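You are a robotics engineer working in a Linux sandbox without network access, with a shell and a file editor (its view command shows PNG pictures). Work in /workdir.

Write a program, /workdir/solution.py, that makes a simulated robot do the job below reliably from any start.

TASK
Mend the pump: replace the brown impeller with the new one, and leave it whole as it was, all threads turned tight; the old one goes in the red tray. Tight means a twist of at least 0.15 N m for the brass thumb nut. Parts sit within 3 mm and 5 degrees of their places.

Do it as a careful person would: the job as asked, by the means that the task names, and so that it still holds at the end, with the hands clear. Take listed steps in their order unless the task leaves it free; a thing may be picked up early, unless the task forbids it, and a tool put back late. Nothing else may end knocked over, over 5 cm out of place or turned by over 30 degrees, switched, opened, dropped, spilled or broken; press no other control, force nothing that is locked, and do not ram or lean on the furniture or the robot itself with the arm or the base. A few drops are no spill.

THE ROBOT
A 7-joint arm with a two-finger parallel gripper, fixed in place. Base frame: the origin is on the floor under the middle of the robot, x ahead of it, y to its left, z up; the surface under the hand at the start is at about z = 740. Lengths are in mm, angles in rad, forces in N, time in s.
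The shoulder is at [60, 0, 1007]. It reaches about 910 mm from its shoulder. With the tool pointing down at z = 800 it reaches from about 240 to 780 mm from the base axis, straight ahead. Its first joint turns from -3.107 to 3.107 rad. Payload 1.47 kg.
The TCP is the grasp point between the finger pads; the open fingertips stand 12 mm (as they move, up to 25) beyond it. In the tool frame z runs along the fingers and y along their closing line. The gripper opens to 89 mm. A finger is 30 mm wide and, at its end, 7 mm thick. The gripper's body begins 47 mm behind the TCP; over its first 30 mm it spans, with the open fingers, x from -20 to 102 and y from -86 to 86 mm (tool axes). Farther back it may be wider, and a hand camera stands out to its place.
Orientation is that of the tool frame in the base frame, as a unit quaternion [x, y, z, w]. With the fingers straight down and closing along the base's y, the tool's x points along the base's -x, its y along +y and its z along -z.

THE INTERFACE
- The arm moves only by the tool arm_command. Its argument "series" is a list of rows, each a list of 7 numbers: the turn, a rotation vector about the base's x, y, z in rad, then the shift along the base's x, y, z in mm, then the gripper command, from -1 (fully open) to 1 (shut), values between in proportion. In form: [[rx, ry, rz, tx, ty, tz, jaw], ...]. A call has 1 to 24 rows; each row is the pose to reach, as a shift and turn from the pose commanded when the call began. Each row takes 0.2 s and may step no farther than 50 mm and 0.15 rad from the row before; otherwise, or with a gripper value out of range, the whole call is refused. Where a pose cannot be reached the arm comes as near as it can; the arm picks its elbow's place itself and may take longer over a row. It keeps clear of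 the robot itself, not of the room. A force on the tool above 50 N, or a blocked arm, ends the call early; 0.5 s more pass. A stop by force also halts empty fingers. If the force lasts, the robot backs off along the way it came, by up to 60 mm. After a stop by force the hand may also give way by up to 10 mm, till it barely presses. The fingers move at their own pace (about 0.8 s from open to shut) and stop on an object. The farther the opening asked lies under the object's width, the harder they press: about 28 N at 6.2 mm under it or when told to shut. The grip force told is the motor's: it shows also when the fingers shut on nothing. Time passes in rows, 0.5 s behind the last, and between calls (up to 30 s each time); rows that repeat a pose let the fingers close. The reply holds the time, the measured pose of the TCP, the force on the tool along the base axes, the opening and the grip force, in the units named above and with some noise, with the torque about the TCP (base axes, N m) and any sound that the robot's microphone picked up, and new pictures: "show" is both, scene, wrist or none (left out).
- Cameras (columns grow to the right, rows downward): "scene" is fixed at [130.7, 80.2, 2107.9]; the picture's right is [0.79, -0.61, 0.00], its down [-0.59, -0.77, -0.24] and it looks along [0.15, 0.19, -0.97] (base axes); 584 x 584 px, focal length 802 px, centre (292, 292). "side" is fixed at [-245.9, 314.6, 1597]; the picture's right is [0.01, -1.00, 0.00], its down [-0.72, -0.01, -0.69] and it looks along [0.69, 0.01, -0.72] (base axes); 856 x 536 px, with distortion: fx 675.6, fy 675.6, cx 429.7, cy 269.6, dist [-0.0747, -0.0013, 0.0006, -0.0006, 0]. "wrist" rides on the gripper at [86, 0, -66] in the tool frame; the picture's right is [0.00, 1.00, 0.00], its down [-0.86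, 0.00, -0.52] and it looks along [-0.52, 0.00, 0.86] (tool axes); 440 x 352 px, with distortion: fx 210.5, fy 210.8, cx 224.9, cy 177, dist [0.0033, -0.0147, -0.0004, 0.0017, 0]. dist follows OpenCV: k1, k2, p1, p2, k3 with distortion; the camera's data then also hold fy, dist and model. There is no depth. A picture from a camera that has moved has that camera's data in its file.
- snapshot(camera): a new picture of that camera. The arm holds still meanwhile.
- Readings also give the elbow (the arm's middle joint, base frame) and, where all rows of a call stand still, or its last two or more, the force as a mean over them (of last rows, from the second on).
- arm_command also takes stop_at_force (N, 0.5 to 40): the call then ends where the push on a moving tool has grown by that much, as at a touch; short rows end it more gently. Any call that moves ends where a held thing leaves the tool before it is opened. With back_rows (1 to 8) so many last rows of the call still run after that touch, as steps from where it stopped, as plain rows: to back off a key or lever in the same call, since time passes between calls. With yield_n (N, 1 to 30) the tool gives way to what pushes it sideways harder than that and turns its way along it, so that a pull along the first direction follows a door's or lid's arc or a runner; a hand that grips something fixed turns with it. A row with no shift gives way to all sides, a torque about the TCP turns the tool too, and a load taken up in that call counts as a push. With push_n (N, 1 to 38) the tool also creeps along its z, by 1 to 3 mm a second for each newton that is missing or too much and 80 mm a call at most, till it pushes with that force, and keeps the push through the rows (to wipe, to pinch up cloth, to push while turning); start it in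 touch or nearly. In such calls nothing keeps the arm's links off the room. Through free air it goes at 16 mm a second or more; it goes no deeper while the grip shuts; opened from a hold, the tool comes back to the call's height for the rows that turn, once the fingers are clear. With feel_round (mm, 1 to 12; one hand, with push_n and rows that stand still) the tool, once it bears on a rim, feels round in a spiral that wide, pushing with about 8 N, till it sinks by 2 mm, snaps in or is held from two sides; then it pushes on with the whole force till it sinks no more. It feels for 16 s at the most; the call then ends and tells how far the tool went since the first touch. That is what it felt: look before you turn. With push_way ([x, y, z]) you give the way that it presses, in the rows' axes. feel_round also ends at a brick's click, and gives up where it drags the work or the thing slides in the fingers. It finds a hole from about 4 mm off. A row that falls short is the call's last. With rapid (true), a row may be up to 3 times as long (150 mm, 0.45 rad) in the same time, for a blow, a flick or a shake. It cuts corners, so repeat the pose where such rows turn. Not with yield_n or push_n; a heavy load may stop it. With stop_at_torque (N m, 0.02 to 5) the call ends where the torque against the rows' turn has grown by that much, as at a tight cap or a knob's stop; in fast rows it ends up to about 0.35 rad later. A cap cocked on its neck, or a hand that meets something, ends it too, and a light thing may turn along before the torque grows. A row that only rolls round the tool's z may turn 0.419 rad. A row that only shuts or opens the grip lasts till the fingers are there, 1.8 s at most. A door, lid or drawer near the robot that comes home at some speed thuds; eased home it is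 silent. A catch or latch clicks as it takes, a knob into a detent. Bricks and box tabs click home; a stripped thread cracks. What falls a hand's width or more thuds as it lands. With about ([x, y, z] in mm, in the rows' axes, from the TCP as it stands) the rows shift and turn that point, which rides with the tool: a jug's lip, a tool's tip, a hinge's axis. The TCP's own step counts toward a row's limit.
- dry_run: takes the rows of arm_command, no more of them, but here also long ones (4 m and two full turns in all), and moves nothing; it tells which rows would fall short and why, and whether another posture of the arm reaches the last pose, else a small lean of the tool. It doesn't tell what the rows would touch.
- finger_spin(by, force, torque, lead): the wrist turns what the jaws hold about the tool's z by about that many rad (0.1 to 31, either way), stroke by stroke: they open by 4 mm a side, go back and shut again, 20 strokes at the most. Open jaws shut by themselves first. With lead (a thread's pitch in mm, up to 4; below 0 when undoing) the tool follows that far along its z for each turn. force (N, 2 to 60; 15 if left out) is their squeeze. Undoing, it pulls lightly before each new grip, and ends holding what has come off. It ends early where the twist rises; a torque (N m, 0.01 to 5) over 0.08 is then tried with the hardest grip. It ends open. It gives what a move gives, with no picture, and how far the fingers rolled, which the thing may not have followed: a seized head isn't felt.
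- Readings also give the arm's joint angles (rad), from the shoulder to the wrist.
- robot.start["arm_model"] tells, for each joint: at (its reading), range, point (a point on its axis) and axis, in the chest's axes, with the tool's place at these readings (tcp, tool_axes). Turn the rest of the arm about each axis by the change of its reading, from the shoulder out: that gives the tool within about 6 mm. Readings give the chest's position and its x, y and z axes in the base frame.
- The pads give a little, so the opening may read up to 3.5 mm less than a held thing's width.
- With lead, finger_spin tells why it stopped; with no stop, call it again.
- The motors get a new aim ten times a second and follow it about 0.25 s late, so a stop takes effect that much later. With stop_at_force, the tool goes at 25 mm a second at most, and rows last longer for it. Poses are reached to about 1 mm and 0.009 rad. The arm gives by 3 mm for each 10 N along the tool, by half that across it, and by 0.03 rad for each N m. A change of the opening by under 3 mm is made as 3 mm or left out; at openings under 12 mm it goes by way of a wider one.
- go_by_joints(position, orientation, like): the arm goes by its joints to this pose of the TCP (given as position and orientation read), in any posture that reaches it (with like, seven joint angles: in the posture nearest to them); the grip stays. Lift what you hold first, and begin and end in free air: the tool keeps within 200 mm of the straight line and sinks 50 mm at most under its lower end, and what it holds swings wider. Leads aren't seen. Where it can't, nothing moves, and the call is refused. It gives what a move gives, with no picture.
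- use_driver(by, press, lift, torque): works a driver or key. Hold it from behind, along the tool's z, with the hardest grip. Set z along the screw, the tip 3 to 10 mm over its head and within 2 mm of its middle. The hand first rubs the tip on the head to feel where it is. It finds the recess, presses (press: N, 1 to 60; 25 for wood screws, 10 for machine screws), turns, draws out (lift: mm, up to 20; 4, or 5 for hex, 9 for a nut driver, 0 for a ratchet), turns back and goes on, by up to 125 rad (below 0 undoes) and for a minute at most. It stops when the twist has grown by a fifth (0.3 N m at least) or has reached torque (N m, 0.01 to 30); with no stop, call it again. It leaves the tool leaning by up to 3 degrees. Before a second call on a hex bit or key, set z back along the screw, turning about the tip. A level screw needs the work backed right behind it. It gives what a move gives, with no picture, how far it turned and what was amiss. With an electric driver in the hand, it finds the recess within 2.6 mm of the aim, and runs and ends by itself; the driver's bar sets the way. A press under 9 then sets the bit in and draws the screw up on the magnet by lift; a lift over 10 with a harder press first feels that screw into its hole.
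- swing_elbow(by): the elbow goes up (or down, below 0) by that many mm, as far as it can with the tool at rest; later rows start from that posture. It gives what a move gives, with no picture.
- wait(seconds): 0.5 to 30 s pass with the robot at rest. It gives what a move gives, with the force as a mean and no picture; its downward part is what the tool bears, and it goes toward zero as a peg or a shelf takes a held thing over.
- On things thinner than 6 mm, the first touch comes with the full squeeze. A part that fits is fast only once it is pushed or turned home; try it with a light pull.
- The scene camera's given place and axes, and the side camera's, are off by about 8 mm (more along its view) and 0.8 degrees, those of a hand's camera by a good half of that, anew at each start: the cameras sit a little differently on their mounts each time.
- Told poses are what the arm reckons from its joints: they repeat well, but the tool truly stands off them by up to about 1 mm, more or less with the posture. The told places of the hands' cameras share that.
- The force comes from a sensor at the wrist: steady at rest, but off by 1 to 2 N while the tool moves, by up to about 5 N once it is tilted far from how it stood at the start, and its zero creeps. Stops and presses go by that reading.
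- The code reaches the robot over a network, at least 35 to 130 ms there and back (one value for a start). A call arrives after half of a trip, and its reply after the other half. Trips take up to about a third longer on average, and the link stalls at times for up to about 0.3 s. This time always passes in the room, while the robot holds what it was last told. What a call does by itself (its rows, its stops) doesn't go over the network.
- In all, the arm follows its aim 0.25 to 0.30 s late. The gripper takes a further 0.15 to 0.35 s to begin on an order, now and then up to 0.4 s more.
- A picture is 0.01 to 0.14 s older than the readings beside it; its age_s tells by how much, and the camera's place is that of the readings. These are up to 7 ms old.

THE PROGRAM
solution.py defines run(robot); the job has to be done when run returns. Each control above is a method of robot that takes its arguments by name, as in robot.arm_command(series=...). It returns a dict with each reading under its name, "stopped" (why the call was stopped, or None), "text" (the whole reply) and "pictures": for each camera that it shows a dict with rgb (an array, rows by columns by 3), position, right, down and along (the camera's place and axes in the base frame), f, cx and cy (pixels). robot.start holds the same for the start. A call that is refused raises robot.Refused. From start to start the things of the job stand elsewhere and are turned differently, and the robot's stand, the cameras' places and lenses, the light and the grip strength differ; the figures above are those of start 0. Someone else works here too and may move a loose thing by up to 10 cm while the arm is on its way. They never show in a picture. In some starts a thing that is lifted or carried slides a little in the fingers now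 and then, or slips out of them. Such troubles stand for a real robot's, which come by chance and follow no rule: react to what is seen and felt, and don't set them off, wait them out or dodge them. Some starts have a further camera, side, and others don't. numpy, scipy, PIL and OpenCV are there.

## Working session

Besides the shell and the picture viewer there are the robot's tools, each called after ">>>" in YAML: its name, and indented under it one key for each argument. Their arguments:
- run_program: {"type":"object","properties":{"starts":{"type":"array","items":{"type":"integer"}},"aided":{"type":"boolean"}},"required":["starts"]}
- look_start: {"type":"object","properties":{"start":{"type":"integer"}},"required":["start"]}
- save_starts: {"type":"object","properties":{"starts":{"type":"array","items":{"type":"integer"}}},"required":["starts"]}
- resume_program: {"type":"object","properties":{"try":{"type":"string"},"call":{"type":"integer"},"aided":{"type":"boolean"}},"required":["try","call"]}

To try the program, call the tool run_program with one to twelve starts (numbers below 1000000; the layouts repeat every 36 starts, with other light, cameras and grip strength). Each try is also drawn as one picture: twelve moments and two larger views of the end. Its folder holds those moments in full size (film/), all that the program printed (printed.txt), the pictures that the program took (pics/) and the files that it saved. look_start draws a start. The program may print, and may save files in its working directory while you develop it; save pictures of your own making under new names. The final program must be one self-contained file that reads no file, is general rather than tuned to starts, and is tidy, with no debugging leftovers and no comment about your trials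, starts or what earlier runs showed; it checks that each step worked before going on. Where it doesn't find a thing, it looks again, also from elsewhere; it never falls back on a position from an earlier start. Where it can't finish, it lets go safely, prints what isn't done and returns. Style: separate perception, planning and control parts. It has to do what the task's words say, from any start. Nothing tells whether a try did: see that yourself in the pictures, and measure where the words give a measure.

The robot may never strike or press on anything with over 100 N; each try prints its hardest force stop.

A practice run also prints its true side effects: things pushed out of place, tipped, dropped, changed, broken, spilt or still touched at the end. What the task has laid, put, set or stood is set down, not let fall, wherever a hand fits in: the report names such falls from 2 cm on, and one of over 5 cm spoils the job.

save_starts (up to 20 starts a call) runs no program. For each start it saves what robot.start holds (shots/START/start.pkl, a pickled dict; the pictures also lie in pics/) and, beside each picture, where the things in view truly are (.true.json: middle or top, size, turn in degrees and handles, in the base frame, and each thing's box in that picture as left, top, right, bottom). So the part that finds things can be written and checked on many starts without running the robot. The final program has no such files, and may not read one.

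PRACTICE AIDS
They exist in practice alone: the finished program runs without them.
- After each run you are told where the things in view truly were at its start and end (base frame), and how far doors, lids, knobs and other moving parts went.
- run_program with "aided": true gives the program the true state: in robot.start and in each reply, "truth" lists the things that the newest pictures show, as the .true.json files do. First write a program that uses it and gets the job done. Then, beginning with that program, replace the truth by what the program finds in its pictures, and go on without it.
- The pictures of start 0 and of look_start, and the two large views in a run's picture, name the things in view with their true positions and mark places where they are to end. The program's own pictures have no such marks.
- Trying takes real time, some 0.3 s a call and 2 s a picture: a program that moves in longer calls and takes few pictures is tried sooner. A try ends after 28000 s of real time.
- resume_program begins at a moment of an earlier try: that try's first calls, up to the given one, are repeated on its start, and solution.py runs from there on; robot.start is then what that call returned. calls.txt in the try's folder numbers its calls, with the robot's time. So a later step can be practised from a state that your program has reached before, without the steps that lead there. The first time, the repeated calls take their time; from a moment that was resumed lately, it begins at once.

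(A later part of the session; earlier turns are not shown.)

```bash
cd /workdir; sed -n 330,650p src/a_perception.py
```

```text
        x, y = (np.clip(local[..., i] / depth, -1.6, 1.6) for i in (0, 1))
        k1, k2, p1, p2, k3 = self.lens
        r2 = x * x + y * y
        swell = 1 + r2 * (k1 + r2 * (k2 + r2 * k3))
        return np.stack([x * swell + 2 * p1 * x * y + p2 * (r2 + 2 * x * x),
                         y * swell + 2 * p2 * x * y + p1 * (r2 + 2 * y * y)],
                        -1) * self.focal + self.centre

    def inside(self, pixels, border=3):
        high = np.array(self.plain.shape[::-1]) - 1 - border
        return ((pixels >= border) & (pixels <= high)).all(-1)

    def read(self, layer, pixels, *more):
        """The values of an image layer at these pixels, 0 outside the picture."""
        col = np.clip(np.rint(pixels[..., 0]), 0, layer.shape[1] - 1).astype(int)
        row = np.clip(np.rint(pixels[..., 1]), 0, layer.shape[0] - 1).astype(int)
        return layer[(row, col) + more] * self.inside(pixels, 0)

    def tint(self, colour, points):
        """How well the picture matches a colour at these points (0 to 1)."""
        return self.read(self.colours[colour], self.project(points)) / 255

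    def shows(self, points, others):
        """Which points are in the picture and not behind the fingers or the other things."""
        seen = self.inside(self.project(points))
        for frame, solids in [*others, *self.hand]:
            seen[seen] = ~hidden(points[seen], self.camera[:3, 3], frame, solids)
        return seen

    def overlooks(self, points):
        """Which points the camera looks down on steeply enough to judge them."""
        way = self.camera[:3, 3] - points
        return np.linalg.norm(way, axis=-1) < 1.7 * way[..., 2]

    def normals(self, points, tangents):
        pixels = self.project(points)
        along = self.project(points + tangents) - pixels
        along /= np.linalg.norm(along, axis=-1, keepdims=True) + 1e-9
        return pixels, along[..., ::-1] * (-1, 1)

    def find_edges(self, pixels, normals, reach):
        """How far along each normal the best edge lies, and how strong it is."""
        if len(pixels) == 0:
            return np.zeros(0), np.zeros(0)
        steps = 0.5 * np.arange(-int(2 * reach) - 1, int(2 * reach) + 2)
        grid = (pixels[:, None] + steps[:, None] * normals[:, None]).astype(np.float32)
        gx, gy = (cv2.remap(s, grid, None, cv2.INTER_CUBIC) / SLOPE_UNIT for s in self.slope)
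        nx, ny = normals[:, 0, None, None], normals[:, 1, None, None]
        across = np.linalg.norm(gx * nx + gy * ny, axis=2)
        clean = across - np.linalg.norm(gy * nx - gx * ny, axis=2)
        before, here, after = across[:, :-2], across[:, 1:-1], across[:, 2:]
        strength = np.maximum(clean[:, 1:-1], 0) * (here >= before) * (here >= after)
        best = (np.sqrt(strength) * np.exp(-0.5 * (steps[1:-1] / reach) ** 2)).argmax(1)
        pick = np.arange(len(best)), best
        bend = np.minimum(before[pick] - 2 * here[pick] + after[pick], -1e-6)
        between = np.clip(0.25 * (before[pick] - after[pick]) / bend, -0.25, 0.25)
        return steps[best + 1] + between, strength[pick]

    def edge_layers(self, slack):
        """For each of eight directions, how clear an edge lies within `slack` pixels."""
        gx, gy = (s / SLOPE_UNIT for s in self.slope)
        xx, yy, xy = (gx * gx).sum(2), (gy * gy).sum(2), (gx * gy).sum(2)
        facing, strength = 0.5 * np.arctan2(2 * xy, xx - yy), ramp(np.sqrt(xx + yy), 3, 12)
        disc = cv2.getStructuringElement(cv2.MORPH_ELLIPSE, (2 * slack + 1,) * 2)
        return np.dstack([cv2.dilate((strength * np.cos(facing - k * np.pi / 8) ** 10)
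                                     .astype(np.float32), disc) for k in range(8)])


class Sighting:
    """Where a shape was fitted, and how well the pictures bear that out (0 to 1)."""

    def __init__(self, shape, frame, hits, colour, shown):
        self.shape, self.frame, self.colour, self.shown = shape, frame, colour, shown
        self.edges = hits.sum() / max(len(hits), 1)
        self.score = self.edges * (0.4 + 0.6 * colour) * ramp(shown, 0.1, 0.3)
        self.evidence = (self.score - 0.55) * len(hits)


def visible_edges(view, shape, frame, others):
    edges = shape.edges_from(apply(np.linalg.inv(frame), view.camera[:3, 3]))
    points = apply(frame, edges[:, :3])
    seen = view.shows(points, [shape.body(frame), *others])
    own = edges[seen]
    return (own[:, :3], *view.normals(points[seen], own[:, 3:] @ frame[:3, :3].T))


def judge(views, shape, frame, others):
    """How much of the shape's outline and colour the pictures show at this pose."""
    hits, tints = [], []
    for view in views:
        _, pixels, normals = visible_edges(view, shape, frame, others)
        offset, strength = view.find_edges(pixels, normals, 2)
        hits.append(ramp(np.abs(offset), 1.5, 0.8) * ramp(strength, 1, 4))
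        for colour, spots in shape.spots:
            points = apply(frame, spots)
            points = points[view.shows(points, [shape.body(frame), *others])]
            if len(points):
                tints.append(view.tint(colour, points).mean())
    hits = np.concatenate(hits)
    return Sighting(shape, frame, hits, np.mean(tints or [0.0]),
                    len(hits) / (len(views) * len(shape.edges)))


def match_edges(view, shape, frame, others, reach):
    """Pairs the shape's visible edge points with the edges that the picture shows."""
    own, pixels, normals = visible_edges(view, shape, frame, others)
    offset, strength = view.find_edges(pixels, normals, reach)
    return own, pixels + offset[:, None] * normals, normals, ramp(strength, 1, 12)


def adjust(x, place, views, matches, scale):
    """Robust least squares over x, which a unit prior holds near zero.

    `place(x)` gives the shape's pose and the cameras' mount (None: as the views have it).
    """
    def misfit(x):
        frame, mount = place(x)
        return np.concatenate([
            ((view.project(apply(frame, own), mount) - found) * normals).sum(1)
            for view, (own, found, normals, _) in zip(views, matches)])

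    trust = np.concatenate([match[3] for match in matches]) / max(1.0, scale) ** 2
    for _ in range(5):
        error = misfit(x)
        slope = np.column_stack([(misfit(x + 1e-3 * e) - error) / 1e-3 for e in np.eye(len(x))])
        weighted = slope.T * trust / (1 + (error / scale) ** 2)
        x = x - np.linalg.solve(weighted @ slope + np.eye(len(x)), weighted @ error + x)
    return x


def fit(views, shape, frame, play, others=(), reaches=(5, 3, 2, 1.5), pivot=None):
    """Moves a shape's edges onto those in the pictures.

    `play` tells how far each shift and turn is expected to be off, in the axes of
    `pivot` (the shape's own if left out); 0 holds it fixed.
    """
    pivot = frame if pivot is None else pivot
    basis, rest = np.diag(play)[:, np.asarray(play) > 0], np.linalg.inv(pivot) @ frame

    def place(x):
        return pivot @ nudge(basis @ x) @ rest, None

    x = np.zeros(basis.shape[1])
    for reach in reaches:
        matches = [match_edges(view, shape, place(x)[0], others, reach) for view in views]
        x = adjust(x, place, views, matches, reach / 4)
    return judge(views, shape, place(x)[0], others)


def calibrate(views, shape, frames, height):
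    """Fits the hand camera's mount and the pose of one upright shape at a known height.

    `frames` are the poses that fit each view alone. The views keep the new mount.
    """
    start = pose(*np.mean([frame[:2, 3] for frame in frames], 0), height, yaw_of(frames[0]))

    def place(x):
        return (start @ pose(20 * x[0], 20 * x[1], 0, 0.1 * x[2]),
                nudge(x[3:] * (6, 6, 6, 0.01, 0.01, 0.01)))

    for view in views:
        view.mount = pose()
    x = np.zeros(9)
    matches = [match_edges(view, shape, frame, (), 2) for view, frame in zip(views, frames)]
    for scale in (20, 3, 1, 0.5, 0.4, 0.4):
        x = adjust(x, place, views, matches, scale)
        frame, mount = place(x)
        if scale <= 1:
            for view in views:
                view.mount = mount
            matches = [match_edges(view, shape, frame, (), 4 * scale) for view in views]
    return mount, min((judge([view], shape, frame, ()) for view in views), key=lambda s: s.edges)


def sliding(shape, shift=20.0, rise=0.0, turn=0.2):
    """The play of a thing that stands upright."""
    return np.array([shift, shift, rise, 0, 0, turn if shape.period else 0])


def refit(views, shape, frame, others):
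    """Fits a shape in several views, allowing that it leans on something."""
    return fit(views, shape, frame, sliding(shape, rise=6) + (0, 0, 0, 0.05, 0.05, 0), others,
               (8, 5, 4, 3, 2, 1.5), raised(frame, shape.height / 2))


def search(view, shape, around, radius, allows=None, others=(), rise=0.0, keep=4):
    """Sightings of a shape on the level of a pose and within `radius` of it, the best first.

    `allows` tells at which points it can be at all.
    """
    scale = view.focal[0] / np.linalg.norm(view.camera[:3, 3] - around[:3, 3])
    step = max(2.0, 2.5 / scale)
    axis = np.arange(-radius, radius + step, step)
    places = np.stack(np.meshgrid(axis, axis, [0.0]), -1).reshape(-1, 3)
    places = places[np.linalg.norm(places, axis=1) <= radius] + around[:3, 3]
    out = np.linalg.norm((places - SHOULDER)[:, :2], axis=1)
    places = places[(out > 280) & (out < 860) & view.overlooks(places)
                    & view.inside(view.project(places + (0, 0, shape.height / 3)), -10)]
    if allows is not None:
        places = places[allows(places)]
    if radius > 40:
        halo = arc(0, 0, 0, shape.radius + 5 + 5 / scale, 16)[:, :3]
        places = places[sum(view.read(view.plain, view.project(places + h)) for h in halo) > 2]
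    edges = shape.edges[shape.uncovered(shape.edges[:, :3]) & (shape.edges[:, 2] > 1)]
    tints = [(colour, spots) for colour, spots in shape.spots if shape.uncovered(spots).any()]
    edges = edges[::max(1, len(edges) // 60)]
    span = np.linalg.norm(edges[:, :2], axis=1).mean()
    turns = max(1, int(np.ceil(shape.period * span / (2.5 * step))))
    layers, found = view.edge_layers(2), []
    yaws = yaw_of(around) + wrap(np.arange(turns) * shape.period / turns, shape.period or 1)
    for yaw, likely in itertools.product(yaws, batches(np.arange(len(places)))):
        turn, tint = pose(yaw=yaw), np.zeros(len(places))
        for k, (colour, spots) in enumerate(tints):
            points = places[likely, None] + apply(turn, spots)
            tint[likely] += view.tint(colour, points).mean(1) / len(tints)
            likely = likely[tint[likely] > 0.3 * (k + 1) / len(tints)]
        pixels, normals = view.normals(places[likely, None] + apply(turn, edges[:, :3]),
                                       apply(turn, edges[:, 3:]))
        facing = np.rint(np.arctan2(normals[..., 1], normals[..., 0]) * 8 / np.pi).astype(int) % 8
        score = view.read(layers, pixels, facing).mean(1) * (0.4 + 0.6 * tint[likely])
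        found += [(score[k], *places[likely[k]], yaw) for k in np.argsort(-score)[:40]]
    starts = []
    for _, *place in sorted(found, reverse=True):
        start = pose(*place)
        if len(starts) < keep and all(apart(start, other) > 2.5 * step
                                      or abs(wrap(place[3] - yaw_of(other))) > 2
                                      for other in starts):
            starts.append(start)
    return best_first(fit([view], shape, start, sliding(shape, rise=rise), others,
                          (4, 4, 3, 2, 1.5)) for start in starts)


def best_first(sightings):
    return sorted(sightings, key=lambda sighting: -sighting.score)


def locate(views, shape, around, radius, allows, others, fallen):
    """Sightings of a shape, each tested in all the views that ought to show it."""
    found = []
    for view in views:
        for seen in search(view, shape, around, radius, allows, others, rise=4):
            if seen.score > SEEN and all(apart(seen.frame, old.frame) > 6 or old.score < SURE
                                         for old in found):
                witnesses = [other for other in views if other is view
                             or other.overlooks(seen.frame[:3, 3])
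                             and judge([other], shape, seen.frame, others).shown > 0.6]
                seen = fit(witnesses, shape, seen.frame, sliding(shape, rise=4), others)
                if fallen and len(witnesses) > 1:
                    seen = best_first([seen, refit(witnesses, shape, seen.frame, others)])[0]
                seen.score *= 1.0 if len(witnesses) > 1 else 0.75
                found.append(seen)
    return best_first(seen for seen in found if seen.score > SEEN)


def tell_rest(views, shapes, around, others):
    """Sightings of a part in all the ways that it can lie, as the later views bear them out."""
    def tried(shape, start):
        return judge(views[1:], shape, refit(views, shape, start, others).frame, others)

    def rocked(seen, way):
        middle = pose(z=seen.shape.height / 2, yaw=way)
        return seen.frame @ middle @ raised(pitch(0.33), 3) @ np.linalg.inv(middle)

    found = [tried(shape, seen.frame @ pose(yaw=turn))
             for shape, view in itertools.product(shapes, views[:2])
             for seen in search(view, shape, around, 25, None, others, rise=4, keep=2)
             for turn in ((0, np.pi) if shape.period > 4 else (0,))]
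    found.sort(key=lambda seen: -seen.score)
    if found and found[0].score < 0.7:
        found += [tried(seen.shape, rocked(seen, way)) for seen in found[:2] for way in range(6)]
    return found


class Ground:
    """A map of the plain, empty surface on the level of a pose.

    For each of the `points`, `room` holds the radius of such surface around it, and
    `inland` how far it lies within the outer edge of all that surface.
    """

    def __init__(self, around, cell=4.0, span=SPAN):
        self.cell, self.axis = cell, np.arange(-span, span + cell, cell)
        grid = np.stack(np.meshgrid(self.axis, self.axis, [0.0]), -1)
        self.points = grid.reshape(-1, 3) + around[:3, 3]
        self.room = self.inland = np.zeros(len(self.points))

    def add(self, views, others):
        shown, marked = np.zeros(len(self.points)), np.zeros(len(self.points), bool)
        for view in views:
            for steep in batches(np.flatnonzero(view.overlooks(self.points))):
                seen = steep[view.shows(self.points[steep], others)]
                shown[seen] += 1
                marked[seen] |= view.read(~view.plain | view.dark, view.project(self.points[seen]))
        self.room = self._depth((shown >= 2) & ~marked | (self.room > 0))
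        core = (self.room > 25) & (np.linalg.norm((self.points - SHOULDER)[:, :2], axis=1) > 340)
        if core.any():
            core = core.reshape(len(self.axis), -1).astype(np.uint8)
            hull = cv2.fillConvexPoly(core, cv2.convexHull(cv2.findNonZero(core)), 1)
            self.inland = 25 + self._depth(hull) - self._depth(1 - hull, beyond=1)

    def _depth(self, mask, beyond=0):
        """How deep each point lies inside a region."""
        mask = np.pad(mask.reshape(len(self.axis), -1).astype(np.uint8), 1, constant_values=beyond)
        return self.cell * cv2.distanceTransform(mask, cv2.DIST_L2, 5)[1:-1, 1:-1].ravel()

    def spots(self, room, near, stride):
        """Some of the points with that much room and how far inland they lie, nearest first."""
        order = np.argsort(np.linalg.norm(self.points - near[:3, 3], axis=1))
        order = order[self.room[order] > room][::stride]
        return zip(self.points[order], self.inland[order])

    def cells(self, points):
        steps = np.rint((points - self.points[0])[:, :2] / self.cell).astype(int)
        return np.clip(steps, 0, len(self.axis) - 1) @ (1, len(self.axis))

    def room_at(self, points):
        return self.room[self.cells(points)]

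    def forbid(self, frame, radius):
        away = np.linalg.norm((self.points - frame[:3, 3])[:, :2], axis=1)
        self.room = np.minimum(self.room, np.maximum(away - radius, 0))
```

```bash
cd /workdir; cat src/b_planning.py; cat dev/x_drop.py; cat dev/harness.py
```

```text
# ======================================================================================
# Planning
# ======================================================================================

WORKTOP = 743.0
WRIST, EYE = np.array([0.0, 0.0, -247.0]), np.array([86.0, 0.0, -66.0])
ROLL_LIMIT = 2.6
LEANS, LEAN_LIMITS = (0, -0.26, 0.26, -0.52, 0.52), (-0.52, 1.02)


def bearing(frame):
    """The compass direction from the shoulder to a pose."""
    return np.arctan2(frame[1, 3] - SHOULDER[1], frame[0, 3] - SHOULDER[0])


def twist(tool):
    """The tool's roll, counted from the direction in which the arm reaches."""
    return wrap(yaw_of(tool) - bearing(tool))


def tool_pose(point, roll, lean=0.0):
    """The tool pointing down, or leaning so that its camera rises."""
    return pose(*point, roll) @ pitch(-lean) @ np.diag([1.0, -1.0, -1.0, 1.0])


def tool_over(frame, height, roll):
    return tool_pose(frame[:3, 3] + (0, 0, height), roll)


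def spare_reach(tool):
    """How much farther out the arm could hold the tool in this attitude."""
    x, y, z = apply(np.linalg.inv(tool), SHOULDER) - WRIST
    return 76 + np.sqrt(max(649 ** 2 - z ** 2, 0)) - np.hypot(x, y)


def drawn_in(tool, spare=8.0):
    """The pose itself, or the nearest one on the way to the shoulder that is in reach."""
    inward = -np.array([np.cos(bearing(tool)), np.sin(bearing(tool))])
    for _ in range(6):
        tool = pose(*(inward * np.clip(spare - spare_reach(tool), 0, 80))) @ tool
    return tool


def backed(tool, rise):
    """The pose that much higher, back along the fingers unless they lean very far."""
    return tool @ pose(z=rise / tool[2, 2]) if tool[2, 2] < -0.8 else raised(tool, rise)


def lifted(tool, height):
    """The pose in reach above this one that is at least at the given height."""
    return drawn_in(backed(tool, max(0.0, height - tool[2, 3])))


def leaned(tool, spare=16.0):
    """The pose with its fingers leaning outward by as much as it takes to reach it."""
    out, axis = tool.copy(), np.array([np.sin(bearing(tool)), -np.cos(bearing(tool)), 0])
    for angle in np.arange(0, 0.6, 0.02):
        out[:3, :3] = Rotation.from_rotvec(angle * axis).as_matrix() @ tool[:3, :3]
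        if spare_reach(out) >= spare:
            break
    return out


def holding(in_hand, frame, roll, period=0.0):
    """The tool's pose that holds a part at `frame`, turned to suit this roll.

    With a period, the part is only turned by whole periods.
    """
    back = np.linalg.inv(in_hand)
    turn = wrap(roll - yaw_of(frame @ back))
    return frame @ pose(yaw=turn - wrap(turn, period) if period else turn) @ back


def glide(start, end, step):
    """Poses from start to end, one a row. The roll keeps away from the wrist's stop."""
    swing = twist(end) - twist(start) + wrap(bearing(end) - bearing(start))
    rest = Rotation.from_matrix((pose(yaw=-swing) @ end)[:3, :3] @ start[:3, :3].T).as_rotvec()
    shift = end[:3, 3] - start[:3, 3]
    rows = np.ceil(max(np.linalg.norm(shift) / step, (abs(swing) + np.linalg.norm(rest)) / 0.14, 1))
    path = []
    for t in np.arange(1, rows + 1) / rows:
        frame = pose(*(start[:3, 3] + t * shift), t * swing)
        frame[:3, :3] = frame[:3, :3] @ Rotation.from_rotvec(t * rest).as_matrix() @ start[:3, :3]
        path.append(frame)
    return path


def route(start, corners, end, step):
    """Poses from start to end by way of the corners, keeping within reach."""
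    def joined(stops, step):
        return [tool for a, b in zip([start] + stops, stops) for tool in glide(a, b, step)]

    path = joined([*corners, end], step)
    return joined([drawn_in(tool, 0) for tool in path[:-1]] + [end], step + 1)


def tips(tool, gap, end=-1):
    """The lower end of each fingertip, or with `end` at 1 the upper end."""
    corner = np.clip(100 * end * tool[2, 0], -15, 15)
    return apply(tool, [(corner, side * (gap / 2 + 4), fingertip(gap)) for side in (-1, 1)])


def clearance(tool, gap, obstacles, cargo=()):
    """How near the hand comes to the obstacle points on its way down; below 0 it hits them.

    The hand and its `cargo` are boxes, each told by its back, front, half width and tip.
    """
    x, y, z = apply(np.linalg.inv(tool), obstacles).T
    hand = [(-15, 15, gap / 2 + 8, fingertip(gap)), (-18, 18, gap / 2 + 19, fingertip(gap) - 18),
            (-18, 18, gap / 2 + 48, -18), (-24, 24, 58, -44), (-32, 32, 58, -75),
            (0, 104, 22, -46), (-60, 0, 22, -68), (-45, 45, 45, -125)]
    return min(np.max([back - x, x - front, np.abs(y) - half, z - tip], 0).min()
               for back, front, half, tip in (*hand, *cargo))


def arch(start, end, part, floor, obstacles):
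    """Poses from above start to above end that carry a part no higher than need be."""
    x, y, z = outline(part.in_hand, part.shape.solids).T
    cargo = [(x.min(), x.max(), np.abs(y).max(), z.max())]
    heights = np.arange(floor, obstacles[:, 2].max() + 35, 10)[::-1] + max(z.max(), fingertip(0))

    def needed(tool):
        return next((high for high, low in zip(heights, heights[1:])
                     if clearance(lifted(tool, low), part.width, obstacles, cargo) < 18),
                    heights[-1])

    ends = [backed(tool, min(0, heights[-1] - tool[2, 3])) for tool in (start, end)]
    level = ends[:1] + glide(*ends, 10)
    need = maximum_filter1d([start[2, 3], *map(needed, level), end[2, 3]], 3)[1:-1]
    need = np.minimum(np.maximum.accumulate(need), np.maximum.accumulate(need[::-1])[::-1])
    return [lifted(tool, height) for tool, height in zip(level, need)]


def choose_hold(frame, holds, roll, obstacles):
    """A pose of the tool over `frame` and its opening, from a list of (height, opening).

    The first hold that leaves the hand room wins, at the roll nearest to the given one.
    """
    if spare_reach(tool_over(frame, holds[0][0] + 50, 0)) < 8:
        options = [(leaned(tool_over(frame, height + 3, bearing(frame))), gap)
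                   for height, gap in holds]
    else:
        options = [(tool_over(frame, height, roll + 0.2 * k), gap)
                   for height, gap in holds for k in sorted(range(-15, 16), key=abs)]
    return max((option for option in options if abs(twist(option[0])) < ROLL_LIMIT),
               key=lambda option: min(clearance(*option, obstacles), 12))


def upright_lean(in_hand):
    """The lean of the tool that comes nearest to standing its part up, and the tilt then left."""
    lean = 0.25 + wrap(np.arctan2(in_hand[0, 2], -in_hand[2, 2]) - 0.25)
    return np.clip(lean, *LEAN_LIMITS), abs(lean - np.clip(lean, *LEAN_LIMITS))


def fallen_holds(part, wary):
    """All the ways to grip a part as it lies: the tool's pose, its opening and their cost.

    The cheapest is a full hold across the part's axis from which one swing stands it up, or,
    if the hand is `wary` of something unseen nearby, a straight one.
    """
    body, solids = part.shape.body(part.frame)
    waist = apply(body, (0, 0, part.waist))
    heights = outline(body, solids)[:, 2] - waist[2]
    rolls = np.arctan2(body[1, 2], body[0, 2]) + np.arange(32) * np.pi / 16
    for lean, roll, rise in itertools.product(LEANS, rolls, (0, 3, 6, 10)):
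        depth = min(8, (-heights.min() - 15 * abs(np.sin(lean)) - 1.5) / np.cos(lean)) - rise
        tool = tool_pose(waist, roll, lean) @ pose(z=depth - fingertip(part.width))
        if heights.max() + depth > 4.5 and abs(twist(tool)) < ROLL_LIMIT:
            in_hand = np.linalg.inv(tool) @ body
            cost = 3 * abs(lean) if wary else upright_lean(in_hand)[1] + abs(lean) / 4
            cost += 3 * abs(in_hand[1, 2]) + rise / 8 + max(0, -1 - depth) / 3
            for shift in (0,) if lean else (0, -5, 5, -10, 10):
                yield tool @ pose(shift), part.open_gap, cost + abs(shift) / 25
                yield tool @ pose(shift), part.open_gap - 5, cost + abs(shift) / 25 + 0.3


def choose_righting_hold(part, obstacles, wary):
    """The tool's pose and its opening that best weigh room against cost for a fallen part."""
    def worth(tool, gap, cost):
        room = min(clearance(tool, gap, obstacles), spare_reach(backed(tool, 50)) - 9)
        return 9 * min(room - 1, 0) + np.interp(room, (1, 4, 20), (-1.5, 0, 0.15)) - cost

    return max(fallen_holds(part, wary), key=lambda hold: worth(*hold))[:2]


def choose_stroke(part, obstacles):
    """The poses from and to which the shut fingers, on top of a part, slide it into the open."""
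    points = outline(*part.shape.body(part.frame))
    top = points[points[:, 2] > points[:, 2].max() - 1].mean(0)
    walls = cKDTree(obstacles[obstacles[:, 2] > part.frame[2, 3] + 4, :2])

    def openness(shift):
        room = walls.query(part.frame[:2, 3] + np.outer(np.linspace(0, 1, 9), shift[:2]))[0]
        return min(room.min() - room[0], -1.5), room.sum()

    shift, strokes = max(arc(0, 0, 0, 35, 48)[:, :3], key=openness), []
    for lean, roll in itertools.product(LEANS, bearing(part.frame) + 0.1 * np.arange(-25, 26)):
        start = tool_pose(top, roll, lean)
        start = pose(*(top - tips(start, 0).mean(0))) @ start
        ends = start, pose(*shift) @ start
        room = min(spare_reach(backed(start, 50)), *(clearance(end, 0, obstacles) for end in ends))
        strokes.append((min(room, 3) - 6 * abs(lean), ends))
    return max(strokes, key=lambda stroke: stroke[0])[1]


def leaning_margin(ground, spot, roll, lean, obstacles):
    """How much room the hand has to lean over a spot: ample at 1, too little under 0.25."""
    tool = tool_pose(spot + (0, 0, 30), roll, lean)
    wrist = apply(tool, WRIST)
    overhang = np.linspace(0, max(lean / LEAN_LIMITS[0], 0) - max(lean / LEAN_LIMITS[1], 0), 6)
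    beneath = apply(pose(*spot, roll), np.outer(overhang, (120, 0, 0)))
    margin = min(spare_reach(tool) / 60, (np.linalg.norm((wrist - SHOULDER)[:2]) - 280) / 60,
                 (1.75 - abs(bearing(pose(*wrist)))) / 0.3, ground.room_at(beneath).min() / 30)
    if margin < 0.25:
        return margin
    return min(margin, np.linalg.norm(obstacles - wrist, axis=1).min() / 150,
               clearance(tool, 70, obstacles) / 40)


def choose_righting_place(ground, part, near, obstacles):
    """The tool's pose that sets a part down as upright as it can, or None.

    The nearest spot wins where the hand has room for this swing and for the next one.
    """
    lean, left = upright_lean(part.in_hand)
    leans = (lean, LEAN_LIMITS[0] if left > 0.3 else 0.0)
    best, best_margin = None, 0.25
    for spot, inland in ground.spots(35, near, 5):
        free = min(1.0, inland / 160, np.linalg.norm(obstacles - spot, axis=1).min() / 90)
        for roll in bearing(pose(*spot)) + np.array([0.7, -0.7, 1.1, -1.1, 1.5, -1.5, 0.3, -0.3]):
            if free > best_margin:
                margin = min(leaning_margin(ground, spot, roll, way, obstacles) for way in leans)
                if margin > best_margin:
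                    best, best_margin = tool_pose(spot, roll, lean), min(margin, free)
    if best is None:
        return None
    points = [tips(best, part.width), outline(best @ part.in_hand, part.shape.solids)]
    return raised(best, best[2, 3] - np.vstack(points)[:, 2].min())


def choose_parking(ground, part, near, roll, obstacles):
    """A pose for a part on bare ground, or None. The tool has the pose's yaw plus `roll`.

    The nearest spot with ample room for the part and the hand wins, else the roomiest.
    """
    edge, walls = outline(pose(), part.shape.solids), cKDTree(obstacles[:, :2])
    best, best_margin = None, 0.4
    for spot, inland in ground.spots(part.shape.solids[0, 3] + 6, near, 2):
        for turn in (0, 0.4, -0.4, 0.8, -0.8, 1.4, -1.4):
            frame = pose(*spot, yaw_of(near) + turn)
            tool, rim = tool_over(frame, part.grip_height, roll + turn), apply(frame, edge)
            margin = min(1.0, spare_reach(tool) / 45, inland / 100,
                         ground.room_at(rim).min() / (6 + part.shape.radius / 5))
            if margin > best_margin and abs(twist(tool)) < ROLL_LIMIT:
                margin = min(margin, walls.query(rim[:, :2])[0].min() / 25,
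                             clearance(tool, part.open_gap, obstacles) / 16)
                if margin > best_margin:
                    best, best_margin = frame, margin
    return best


def close_poses(frame, height, others):
    """Two places from which the hand camera sees a thing close up, from different sides."""
    obstacles, top = np.vstack([outline(*other) for other in others]), raised(frame, height)
    chosen, face = [], apply(top, arc(0, 0, 0, 8, 5)[:, :3])
    for rise, side, turn in itertools.product((35, 70, 120, 180), (0, 40, -40, 75, -75),
                                              (0.7, -0.7, 1.3, -1.3, 0, 1.9, -1.9, 2.4, -2.4)):
        tool = drawn_in(tool_over(top, rise, bearing(frame) + turn) @ pose(y=side), 10)
        if (all(abs(wrap(twist(tool) - twist(other))) > 1.1 for other in chosen)
                and abs(twist(tool)) < ROLL_LIMIT and clearance(tool, 70, obstacles) > 10
                and not any(hidden(face, apply(tool, EYE), *other).any()
                            for other in (*others, (tool, finger_solids(70))))):
            chosen.append(tool)
    return chosen[:2]


def hunting_poses(frame, height):
    """Places from which the hand camera looks down on a spot from three sides."""
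    return [drawn_in(tool_pose((*frame[:2, 3], height), bearing(frame) + turn) @ pose(x=-back), 12)
            for turn, back in ((1.2, 15), (0, 110), (-1.2, 15))]


def survey_poses(around, height):
    """Places from which the hand camera looks over the worktop on both sides of a pose."""
    ahead = bearing(around)
    frame = pose(*around[:2, 3], height, ahead)
    return [drawn_in(tool_pose(apply(frame, (out, side, 0)), ahead + turn), 15)
            for out, side, turn in ((-80, 260, -0.9), (-70, 140, -1.3), (-30, 20, -0.3),
                                    (-80, -130, 0.9), (-50, -230, 1.5), (-100, -310, 0.6),
                                    (-160, -410, 0.3))]
_rng=np.random.default_rng(int(__import__('time').time()*1000)%100000)
_trav=Bench.travel; _cnt={}
def _travel(self,target):
    arm,part=self.arm,self.held()
    if part is not None and part is not self.cover and not part.astray and apart(arm.aim,target)>60:
        k=_cnt.get(id(part),0)
        if k<(2 if part in self.nuts else 1) and _rng.random()<(.85 if part in self.nuts else .4):
            cs=arch(arm.aim,target,part,self.pump.frame[2,3]+30,self.obstacles())
            near=[i for i,c in enumerate(cs) if apart(c,self.pump.frame)<135 and i>0]
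            if near:
                _cnt[id(part)]=k+1; i=_rng.choice(near); arm.move(cs[i],12,cs[:i],stop_at_force=12)
                for lean in sorted(_rng.uniform(-.9,.6,6),key=lambda a:-abs(a)):
                    t=cs[i]@pitch(lean)
                    if clearance(t,part.open_gap,self.obstacles())>8 and spare_reach(t)>15: arm.move(t,12,stop_at_force=12); break
                arm.open(part.open_gap); raise Mishap(f'DROP {np.rint(apply(np.linalg.inv(self.pump.frame),arm.aim[:3,3]))} {lean:.1f}')
    _trav(self,target)
Bench.travel=_travel


# ================= DEV HARNESS (not part of the final program) =================
import pickle as _pk, time as _time, sys as _sys, traceback as _tb, os as _os
np.set_printoptions(precision=2, suppress=True, linewidth=250)
_T=open('trace.txt','w'); _LOG=[]; _N=[0]; _TRUTH={}; _t0=_time.time()
def _tr(*a): print(*a,file=_T); _T.flush()
def _stack():
    f=_sys._getframe(2); out=[]
    while f:
        n=f.f_code.co_name
        if not n.startswith(('_','<')) and n not in('run','attempt','follow','call','wrapped','main') and f.f_code.co_filename==_stack.__code__.co_filename: out.append(n)
        f=f.f_back
    return '.'.join(out[::-1][-3:])
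_LAST={}
def _moves(o):
    by={}
    for x in o.get('truth') or []:
        if 'centre' in x: by.setdefault(x['name'],[]).append(x)
    for n,xs in by.items():
        for x in xs:
            c=np.array(x['centre']); old=_LAST.setdefault(n,[])
            if not any(np.linalg.norm(c-p)<6 and abs(x.get('tilt',0)-t)<5 for p,t in old[-3:]):
                _tr('     TRUE',n,c,x['yaw'],x.get('tilt')); old.append((c,x.get('tilt',0)))
class _Robot:
    def __init__(s,r): s._r=r; s.start=r.start; s.Refused=r.Refused; s.last=r.start
    def __getattr__(s,name):
        fn=getattr(s._r,name)
        def call(**kw):
            where=_stack()
            try: o=fn(**kw)
            except s.Refused as e: _tr('REFUSED',name,where,e,kw); raise
            _N[0]+=1
            for x in (o.get('truth') or []): _TRUTH.setdefault(x['name'],[]); _TRUTH[x['name']]=[y for y in o['truth'] if y['name']==x['name']]
            if name=='snapshot':
                _LOG.append((_N[0],where,{**s.last,**o})); _tr(_N[0],where,'PIC',len(_LOG)-1); _moves(o); return o
            s.last=o
            R=Rotation.from_quat(o['orientation']).as_matrix(); q=o['joint angles']
            ex=[l for l in o['text'].split('\n') if l and not l.startswith(('clock','position','orientation','ft_force','wrist_torque','finger_','joint','elbow','chest','stopped'))]
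            op={k:v for k,v in kw.items() if k not in('series','position','orientation','like')}
            _tr(_N[0],where,f"t={o['clock']:.1f} n={len(kw.get('series',[]))} p={o['position']} r={np.degrees(np.arctan2(R[1,0],R[0,0])):.1f} tl={np.degrees(np.arccos(min(1,-R[2,2]))):.1f} F={o['ft_force']} Tz={o['wrist_torque'][2]} g={o['finger_gap']}/{o['finger_force']} q={q[0]:.2f},{q[2]:.2f},{q[6]:.2f}".replace(', ',','),op or '',('STOP '+o['stopped'][:110]) if o['stopped'] else '',' | '.join(ex).replace('mean force: ','m')[:200])
            return o
        return call
def _S(s): return 'None' if s is None else f't{np.degrees(tilt_of(s.shape.rest)):.0f} {s.frame[:3,3]} yaw={np.degrees(yaw_of(s.frame)):.1f} tilt={np.degrees(tilt_of(s.frame)):.1f} e={s.edges:.2f} c={s.colour:.2f} sh={s.shown:.2f} S={s.score:.2f}'
_fit=fit
def fit(views,shape,frame,play,*a,**k):
    r=_fit(views,shape,frame,play,*a,**k); n=_sys._getframe(1).f_code.co_name
    if n not in('<listcomp>','<genexpr>','search','spot','locate','tell_rest','refit'): _tr('     fit',n,_S(r),'d',r.frame[:3,3]-frame[:3,3]); _FITS.append((len(_LOG)-1,n,shape,r.frame,views[-1].mount))
    return r
_FITS=[]
def _wrap(cls,name,show):
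    f=getattr(cls,name,None)
    if f is None: return
    def wrapped(self,*a,**k):
        r=f(self,*a,**k); show(self,r,*a); return r
    setattr(cls,name,wrapped)
_locate=locate
def locate(views,shape,*a):
    r=_locate(views,shape,*a)
    for x in r[:3]: _tr('     locate',_S(x))
    return r
_tell=tell_rest
def tell_rest(views,shapes,*a):
    rs=_tell(views,shapes,*a); done=[]
    for r in sorted(rs,key=lambda r:-r.evidence):
        if r.shape not in done and len(done)<2 and r.frame[2,3]>731: done.append(r.shape); _tr('     rest',_S(r),f'E={r.evidence:.0f}')
    return rs
def _spot(b,r,thing,view,*a):
    _tr('     spot',thing.name,_S(r),'' if r is None or thing.frame is None else f'd={apart(r.frame,thing.frame):.1f}')
    if r is not None: _FITS.append((len(_LOG)-1,'spot',b.shape_of(thing),r.frame,view.mount))
_wrap(Bench,'spot',_spot)
_wrap(Bench,'calibrate',lambda b,r:_tr('     mount',b.mount[:3,3],np.degrees(Rotation.from_matrix(b.mount[:3,:3]).as_rotvec()),'pump',b.pump.frame[:3,3],np.degrees(yaw_of(b.pump.frame))))
_wrap(Bench,'measure_held',lambda b,r,p,*a:_tr('     in_hand',p.name,p.in_hand[:3,3],round(np.degrees(yaw_of(p.in_hand)),2),round(np.degrees(tilt_of(p.in_hand)),2)))
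_wrap(Repair,'grasp',lambda b,r,p,*a:_tr('     grasped',p.name,p.in_hand[:3,3],round(np.degrees(yaw_of(p.in_hand)),2)))
_wrap(Repair,'above_seat',lambda b,r,p:_tr('     above_seat',p.name,round(r,2),(b.arm.tool@p.in_hand)[:2,3]-b.bench.seat_of(p)[:2,3]))
_print=print
def print(*a,**k):
    _print(*a,**k)
    if 'file' not in k: _tr('PRINT',*a)
_attempt=Repair.attempt
def _att(self,name,*a):
    names=[s[0] for s in self.steps()]; k=names.index(name) if name in names else 99
    if _RESUME and k<_RESUME[1]: return True
    if k>=_STOP and k!=99: raise SystemExit
    r=self.arm.robot; self.arm.robot=None
    import copy
    def dump(o):
        return {k:([x.__dict__ for x in v] if k=='views' else v.__dict__ if k=='ground' and v else v) for k,v in o.__dict__.items() if k not in('arm','bench','robot','shape','rests','parts','nuts','pump','tray','strainer','cover','old','new')}
    b=self.bench
    _pk.dump((_N[0],dump(self),dump(self.arm),dump(b),[dump(t) for t in (b.pump,b.tray,*b.parts)]),open(f'ck{k}.pkl','wb')); self.arm.robot=r
    _tr(f'===== STEP {k} {name} after call {_N[0]} real {_time.time()-_t0:.0f}s')
    return _attempt(self,name,*a)
Repair.attempt=_att
_init=Repair.__init__
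def _ini(self,robot):
    _init(self,robot)
    if _RESUME:
        n,a,b,c,ts=_pk.load(open(f'/workdir/runs/{_RESUME[0]}/ck{_RESUME[1]}.pkl','rb')); _N[0]=n
        self.__dict__.update(a); self.arm.__dict__.update(b); self.bench.__dict__.update(c)
        vs=[View.__new__(View) for _ in c['views']]
        for v,d in zip(vs,c['views']): v.__dict__.update(d)
        self.bench.views=vs
        if c['ground']: self.bench.ground=Ground.__new__(Ground); self.bench.ground.__dict__.update(c['ground'])
        for t,d in zip((self.bench.pump,self.bench.tray,*self.bench.parts),ts): t.__dict__.update(d)
Repair.__init__=_ini
_run=run
def run(robot):
    r=_Robot(robot)
    try: _run(r)
    except SystemExit: pass
    except Exception: _tr(_tb.format_exc()); _print(_tb.format_exc()[-900:])
    _tr('END',_N[0],f'real {_time.time()-_t0:.0f}s',__import__('resource').getrusage(0).ru_maxrss//1024,'MB')
    _pk.dump((_LOG,[(i,n,s.__dict__,f,m) for i,n,s,f,m in _FITS]),open('log.pkl','wb'))
_wrap(Repair,'parking',lambda b,r,p:_tr('     parking',p.name,None if r is None else (r[:3,3],round(np.degrees(yaw_of(r))))))
```

```bash
cd /workdir; grep -n "STEP\|PRINT" runs/037_start116/trace.txt | cut -c1-150; grep -n "fit measure_pump" runs/037_start116/trace.txt | cut -c1-170
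```

```text
1:===== STEP 0 find the pump after call 0 real 0s
34:===== STEP 1 find the new impeller and the red tray after call 22 real 38s
55:===== STEP 2 take off the strainer after call 36 real 164s
75:PRINT While trying to take off the strainer: DROP [ 85. -48. 192.] 0.5.
112:PRINT While trying to take off the strainer: the fingers closed to 56.4 mm, not on the part.
208:===== STEP 3 take off the first nut after call 142 real 516s
244:===== STEP 4 take off the second nut after call 167 real 870s
273:PRINT While trying to take off the second nut: DROP [-97. -19. 179.] 0.5.
379:===== STEP 5 take off the cover after call 257 real 1530s
410:===== STEP 6 put the brown impeller in the red tray after call 275 real 1581s
459:===== STEP 7 press on the new impeller after call 296 real 1631s
487:PRINT While trying to press on the new impeller: DROP [ 73. -28. 199.] 0.4.
635:===== STEP 8 put on the cover after call 407 real 2001s
674:PRINT While trying to put on the cover: the pump is not where it was.
728:PRINT While trying to put on the cover: the pump is not where it was.
783:PRINT While trying to put on the cover: the pump is not where it was.
837:PRINT While trying to put on the cover: the pump is not where it was.
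891:PRINT While trying to put on the cover: the pump is not where it was.
945:PRINT While trying to put on the cover: the pump is not where it was.
999:PRINT While trying to put on the cover: the pump is not where it was.
1054:PRINT While trying to put on the cover: the pump is not where it was.
1119:===== STEP 9 screw on the second nut after call 759 real 2926s
1144:PRINT While trying to screw on the second nut: DROP [-129.   17.   89.] -0.3.
1233:===== STEP 10 screw on the first nut after call 826 real 3320s
1258:PRINT While trying to screw on the first nut: DROP [110. -14. 169.] 0.5.
1377:===== STEP 11 put the pump back in its place after call 915 real 3738s
1378:===== STEP 12 press on the strainer after call 915 real 3738s
1423:===== STEP 13 see that the brown impeller is in the red tray after call 945 real 3830s
1433:===== STEP 99 draw the hand clear after call 949 real 3834s
65:     fit measure_pump t0 [392.88 462.86 745.58] yaw=-45.3 tilt=0.1 e=0.87 c=0.96 sh=0.42 S=0.85 d [-0.13 -0.25  0.08]
218:     fit measure_pump t0 [392.98 463.27 745.55] yaw=-45.3 tilt=0.0 e=0.87 c=0.98 sh=0.46 S=0.86 d [-0.    0.34  0.05]
256:     fit measure_pump t0 [392.64 462.51 745.62] yaw=-45.3 tilt=0.1 e=0.86 c=0.94 sh=0.42 S=0.83 d [-0.05 -0.34  0.12]
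393:     fit measure_pump t0 [392.74 462.8  745.59] yaw=-45.3 tilt=0.0 e=0.85 c=0.95 sh=0.43 S=0.82 d [-0.22 -0.07  0.09]
424:     fit measure_pump t0 [392.58 463.06 745.4 ] yaw=-45.3 tilt=0.1 e=0.87 c=0.97 sh=0.66 S=0.85 d [-0.45  0.13 -0.1 ]
615:     fit measure_pump t0 [391.5  464.09 745.48] yaw=-46.6 tilt=0.0 e=0.82 c=0.96 sh=0.67 S=0.80 d [-0.35 -0.09 -0.02]
673:     fit measure_pump t0 [393.76 467.99 745.49] yaw=70.0 tilt=0.0 e=0.34 c=0.77 sh=0.32 S=0.29 d [-0.46  0.14 -0.01]
727:     fit measure_pump t0 [393.99 467.97 745.51] yaw=70.1 tilt=0.0 e=0.33 c=0.77 sh=0.33 S=0.29 d [-0.15  0.26  0.01]
782:     fit measure_pump t0 [394.3  467.89 745.48] yaw=69.9 tilt=0.0 e=0.34 c=0.77 sh=0.33 S=0.30 d [-0.16  0.19 -0.02]
836:     fit measure_pump t0 [394.36 467.64 745.49] yaw=69.9 tilt=0.0 e=0.34 c=0.64 sh=0.34 S=0.27 d [ 0.22 -0.39 -0.01]
890:     fit measure_pump t0 [394.02 468.41 745.51] yaw=70.0 tilt=0.0 e=0.33 c=0.77 sh=0.33 S=0.29 d [-0.34  0.43  0.01]
944:     fit measure_pump t0 [393.86 467.95 745.51] yaw=70.2 tilt=0.0 e=0.35 c=0.77 sh=0.33 S=0.31 d [-0.32  0.06  0.01]
998:     fit measure_pump t0 [393.8  468.17 745.51] yaw=70.1 tilt=0.0 e=0.34 c=0.77 sh=0.33 S=0.29 d [-0.6   0.29  0.01]
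1053:     fit measure_pump t0 [394.59 468.   745.47] yaw=69.8 tilt=0.0 e=0.31 c=0.77 sh=0.33 S=0.27 d [ 0.35  0.   -0.03]
1109:     fit measure_pump t0 [393.98 467.89 745.39] yaw=-46.7 tilt=0.0 e=0.86 c=0.96 sh=0.32 S=0.84 d [-0.18  0.07 -0.11]
1202:     fit measure_pump t0 [394.29 467.55 745.42] yaw=-47.0 tilt=0.1 e=0.81 c=0.92 sh=0.40 S=0.77 d [-0.13 -0.34 -0.08]
1222:     fit measure_pump t0 [394.03 467.28 745.51] yaw=-46.3 tilt=0.1 e=0.84 c=0.95 sh=0.43 S=0.81 d [-0.16 -0.46  0.01]
1347:     fit measure_pump t0 [394.76 467.74 745.29] yaw=-46.7 tilt=0.1 e=0.82 c=0.98 sh=0.44 S=0.81 d [-0.07  0.24 -0.21]
1366:     fit measure_pump t0 [394.24 467.14 745.51] yaw=-47.1 tilt=0.0 e=0.86 c=0.98 sh=0.46 S=0.85 d [-0.15  0.1   0.01]
1404:     fit measure_pump t0 [394.73 466.73 745.7 ] yaw=-47.0 tilt=0.0 e=0.88 c=0.96 sh=0.37 S=0.86 d [0.02 0.13 0.2 ]
```

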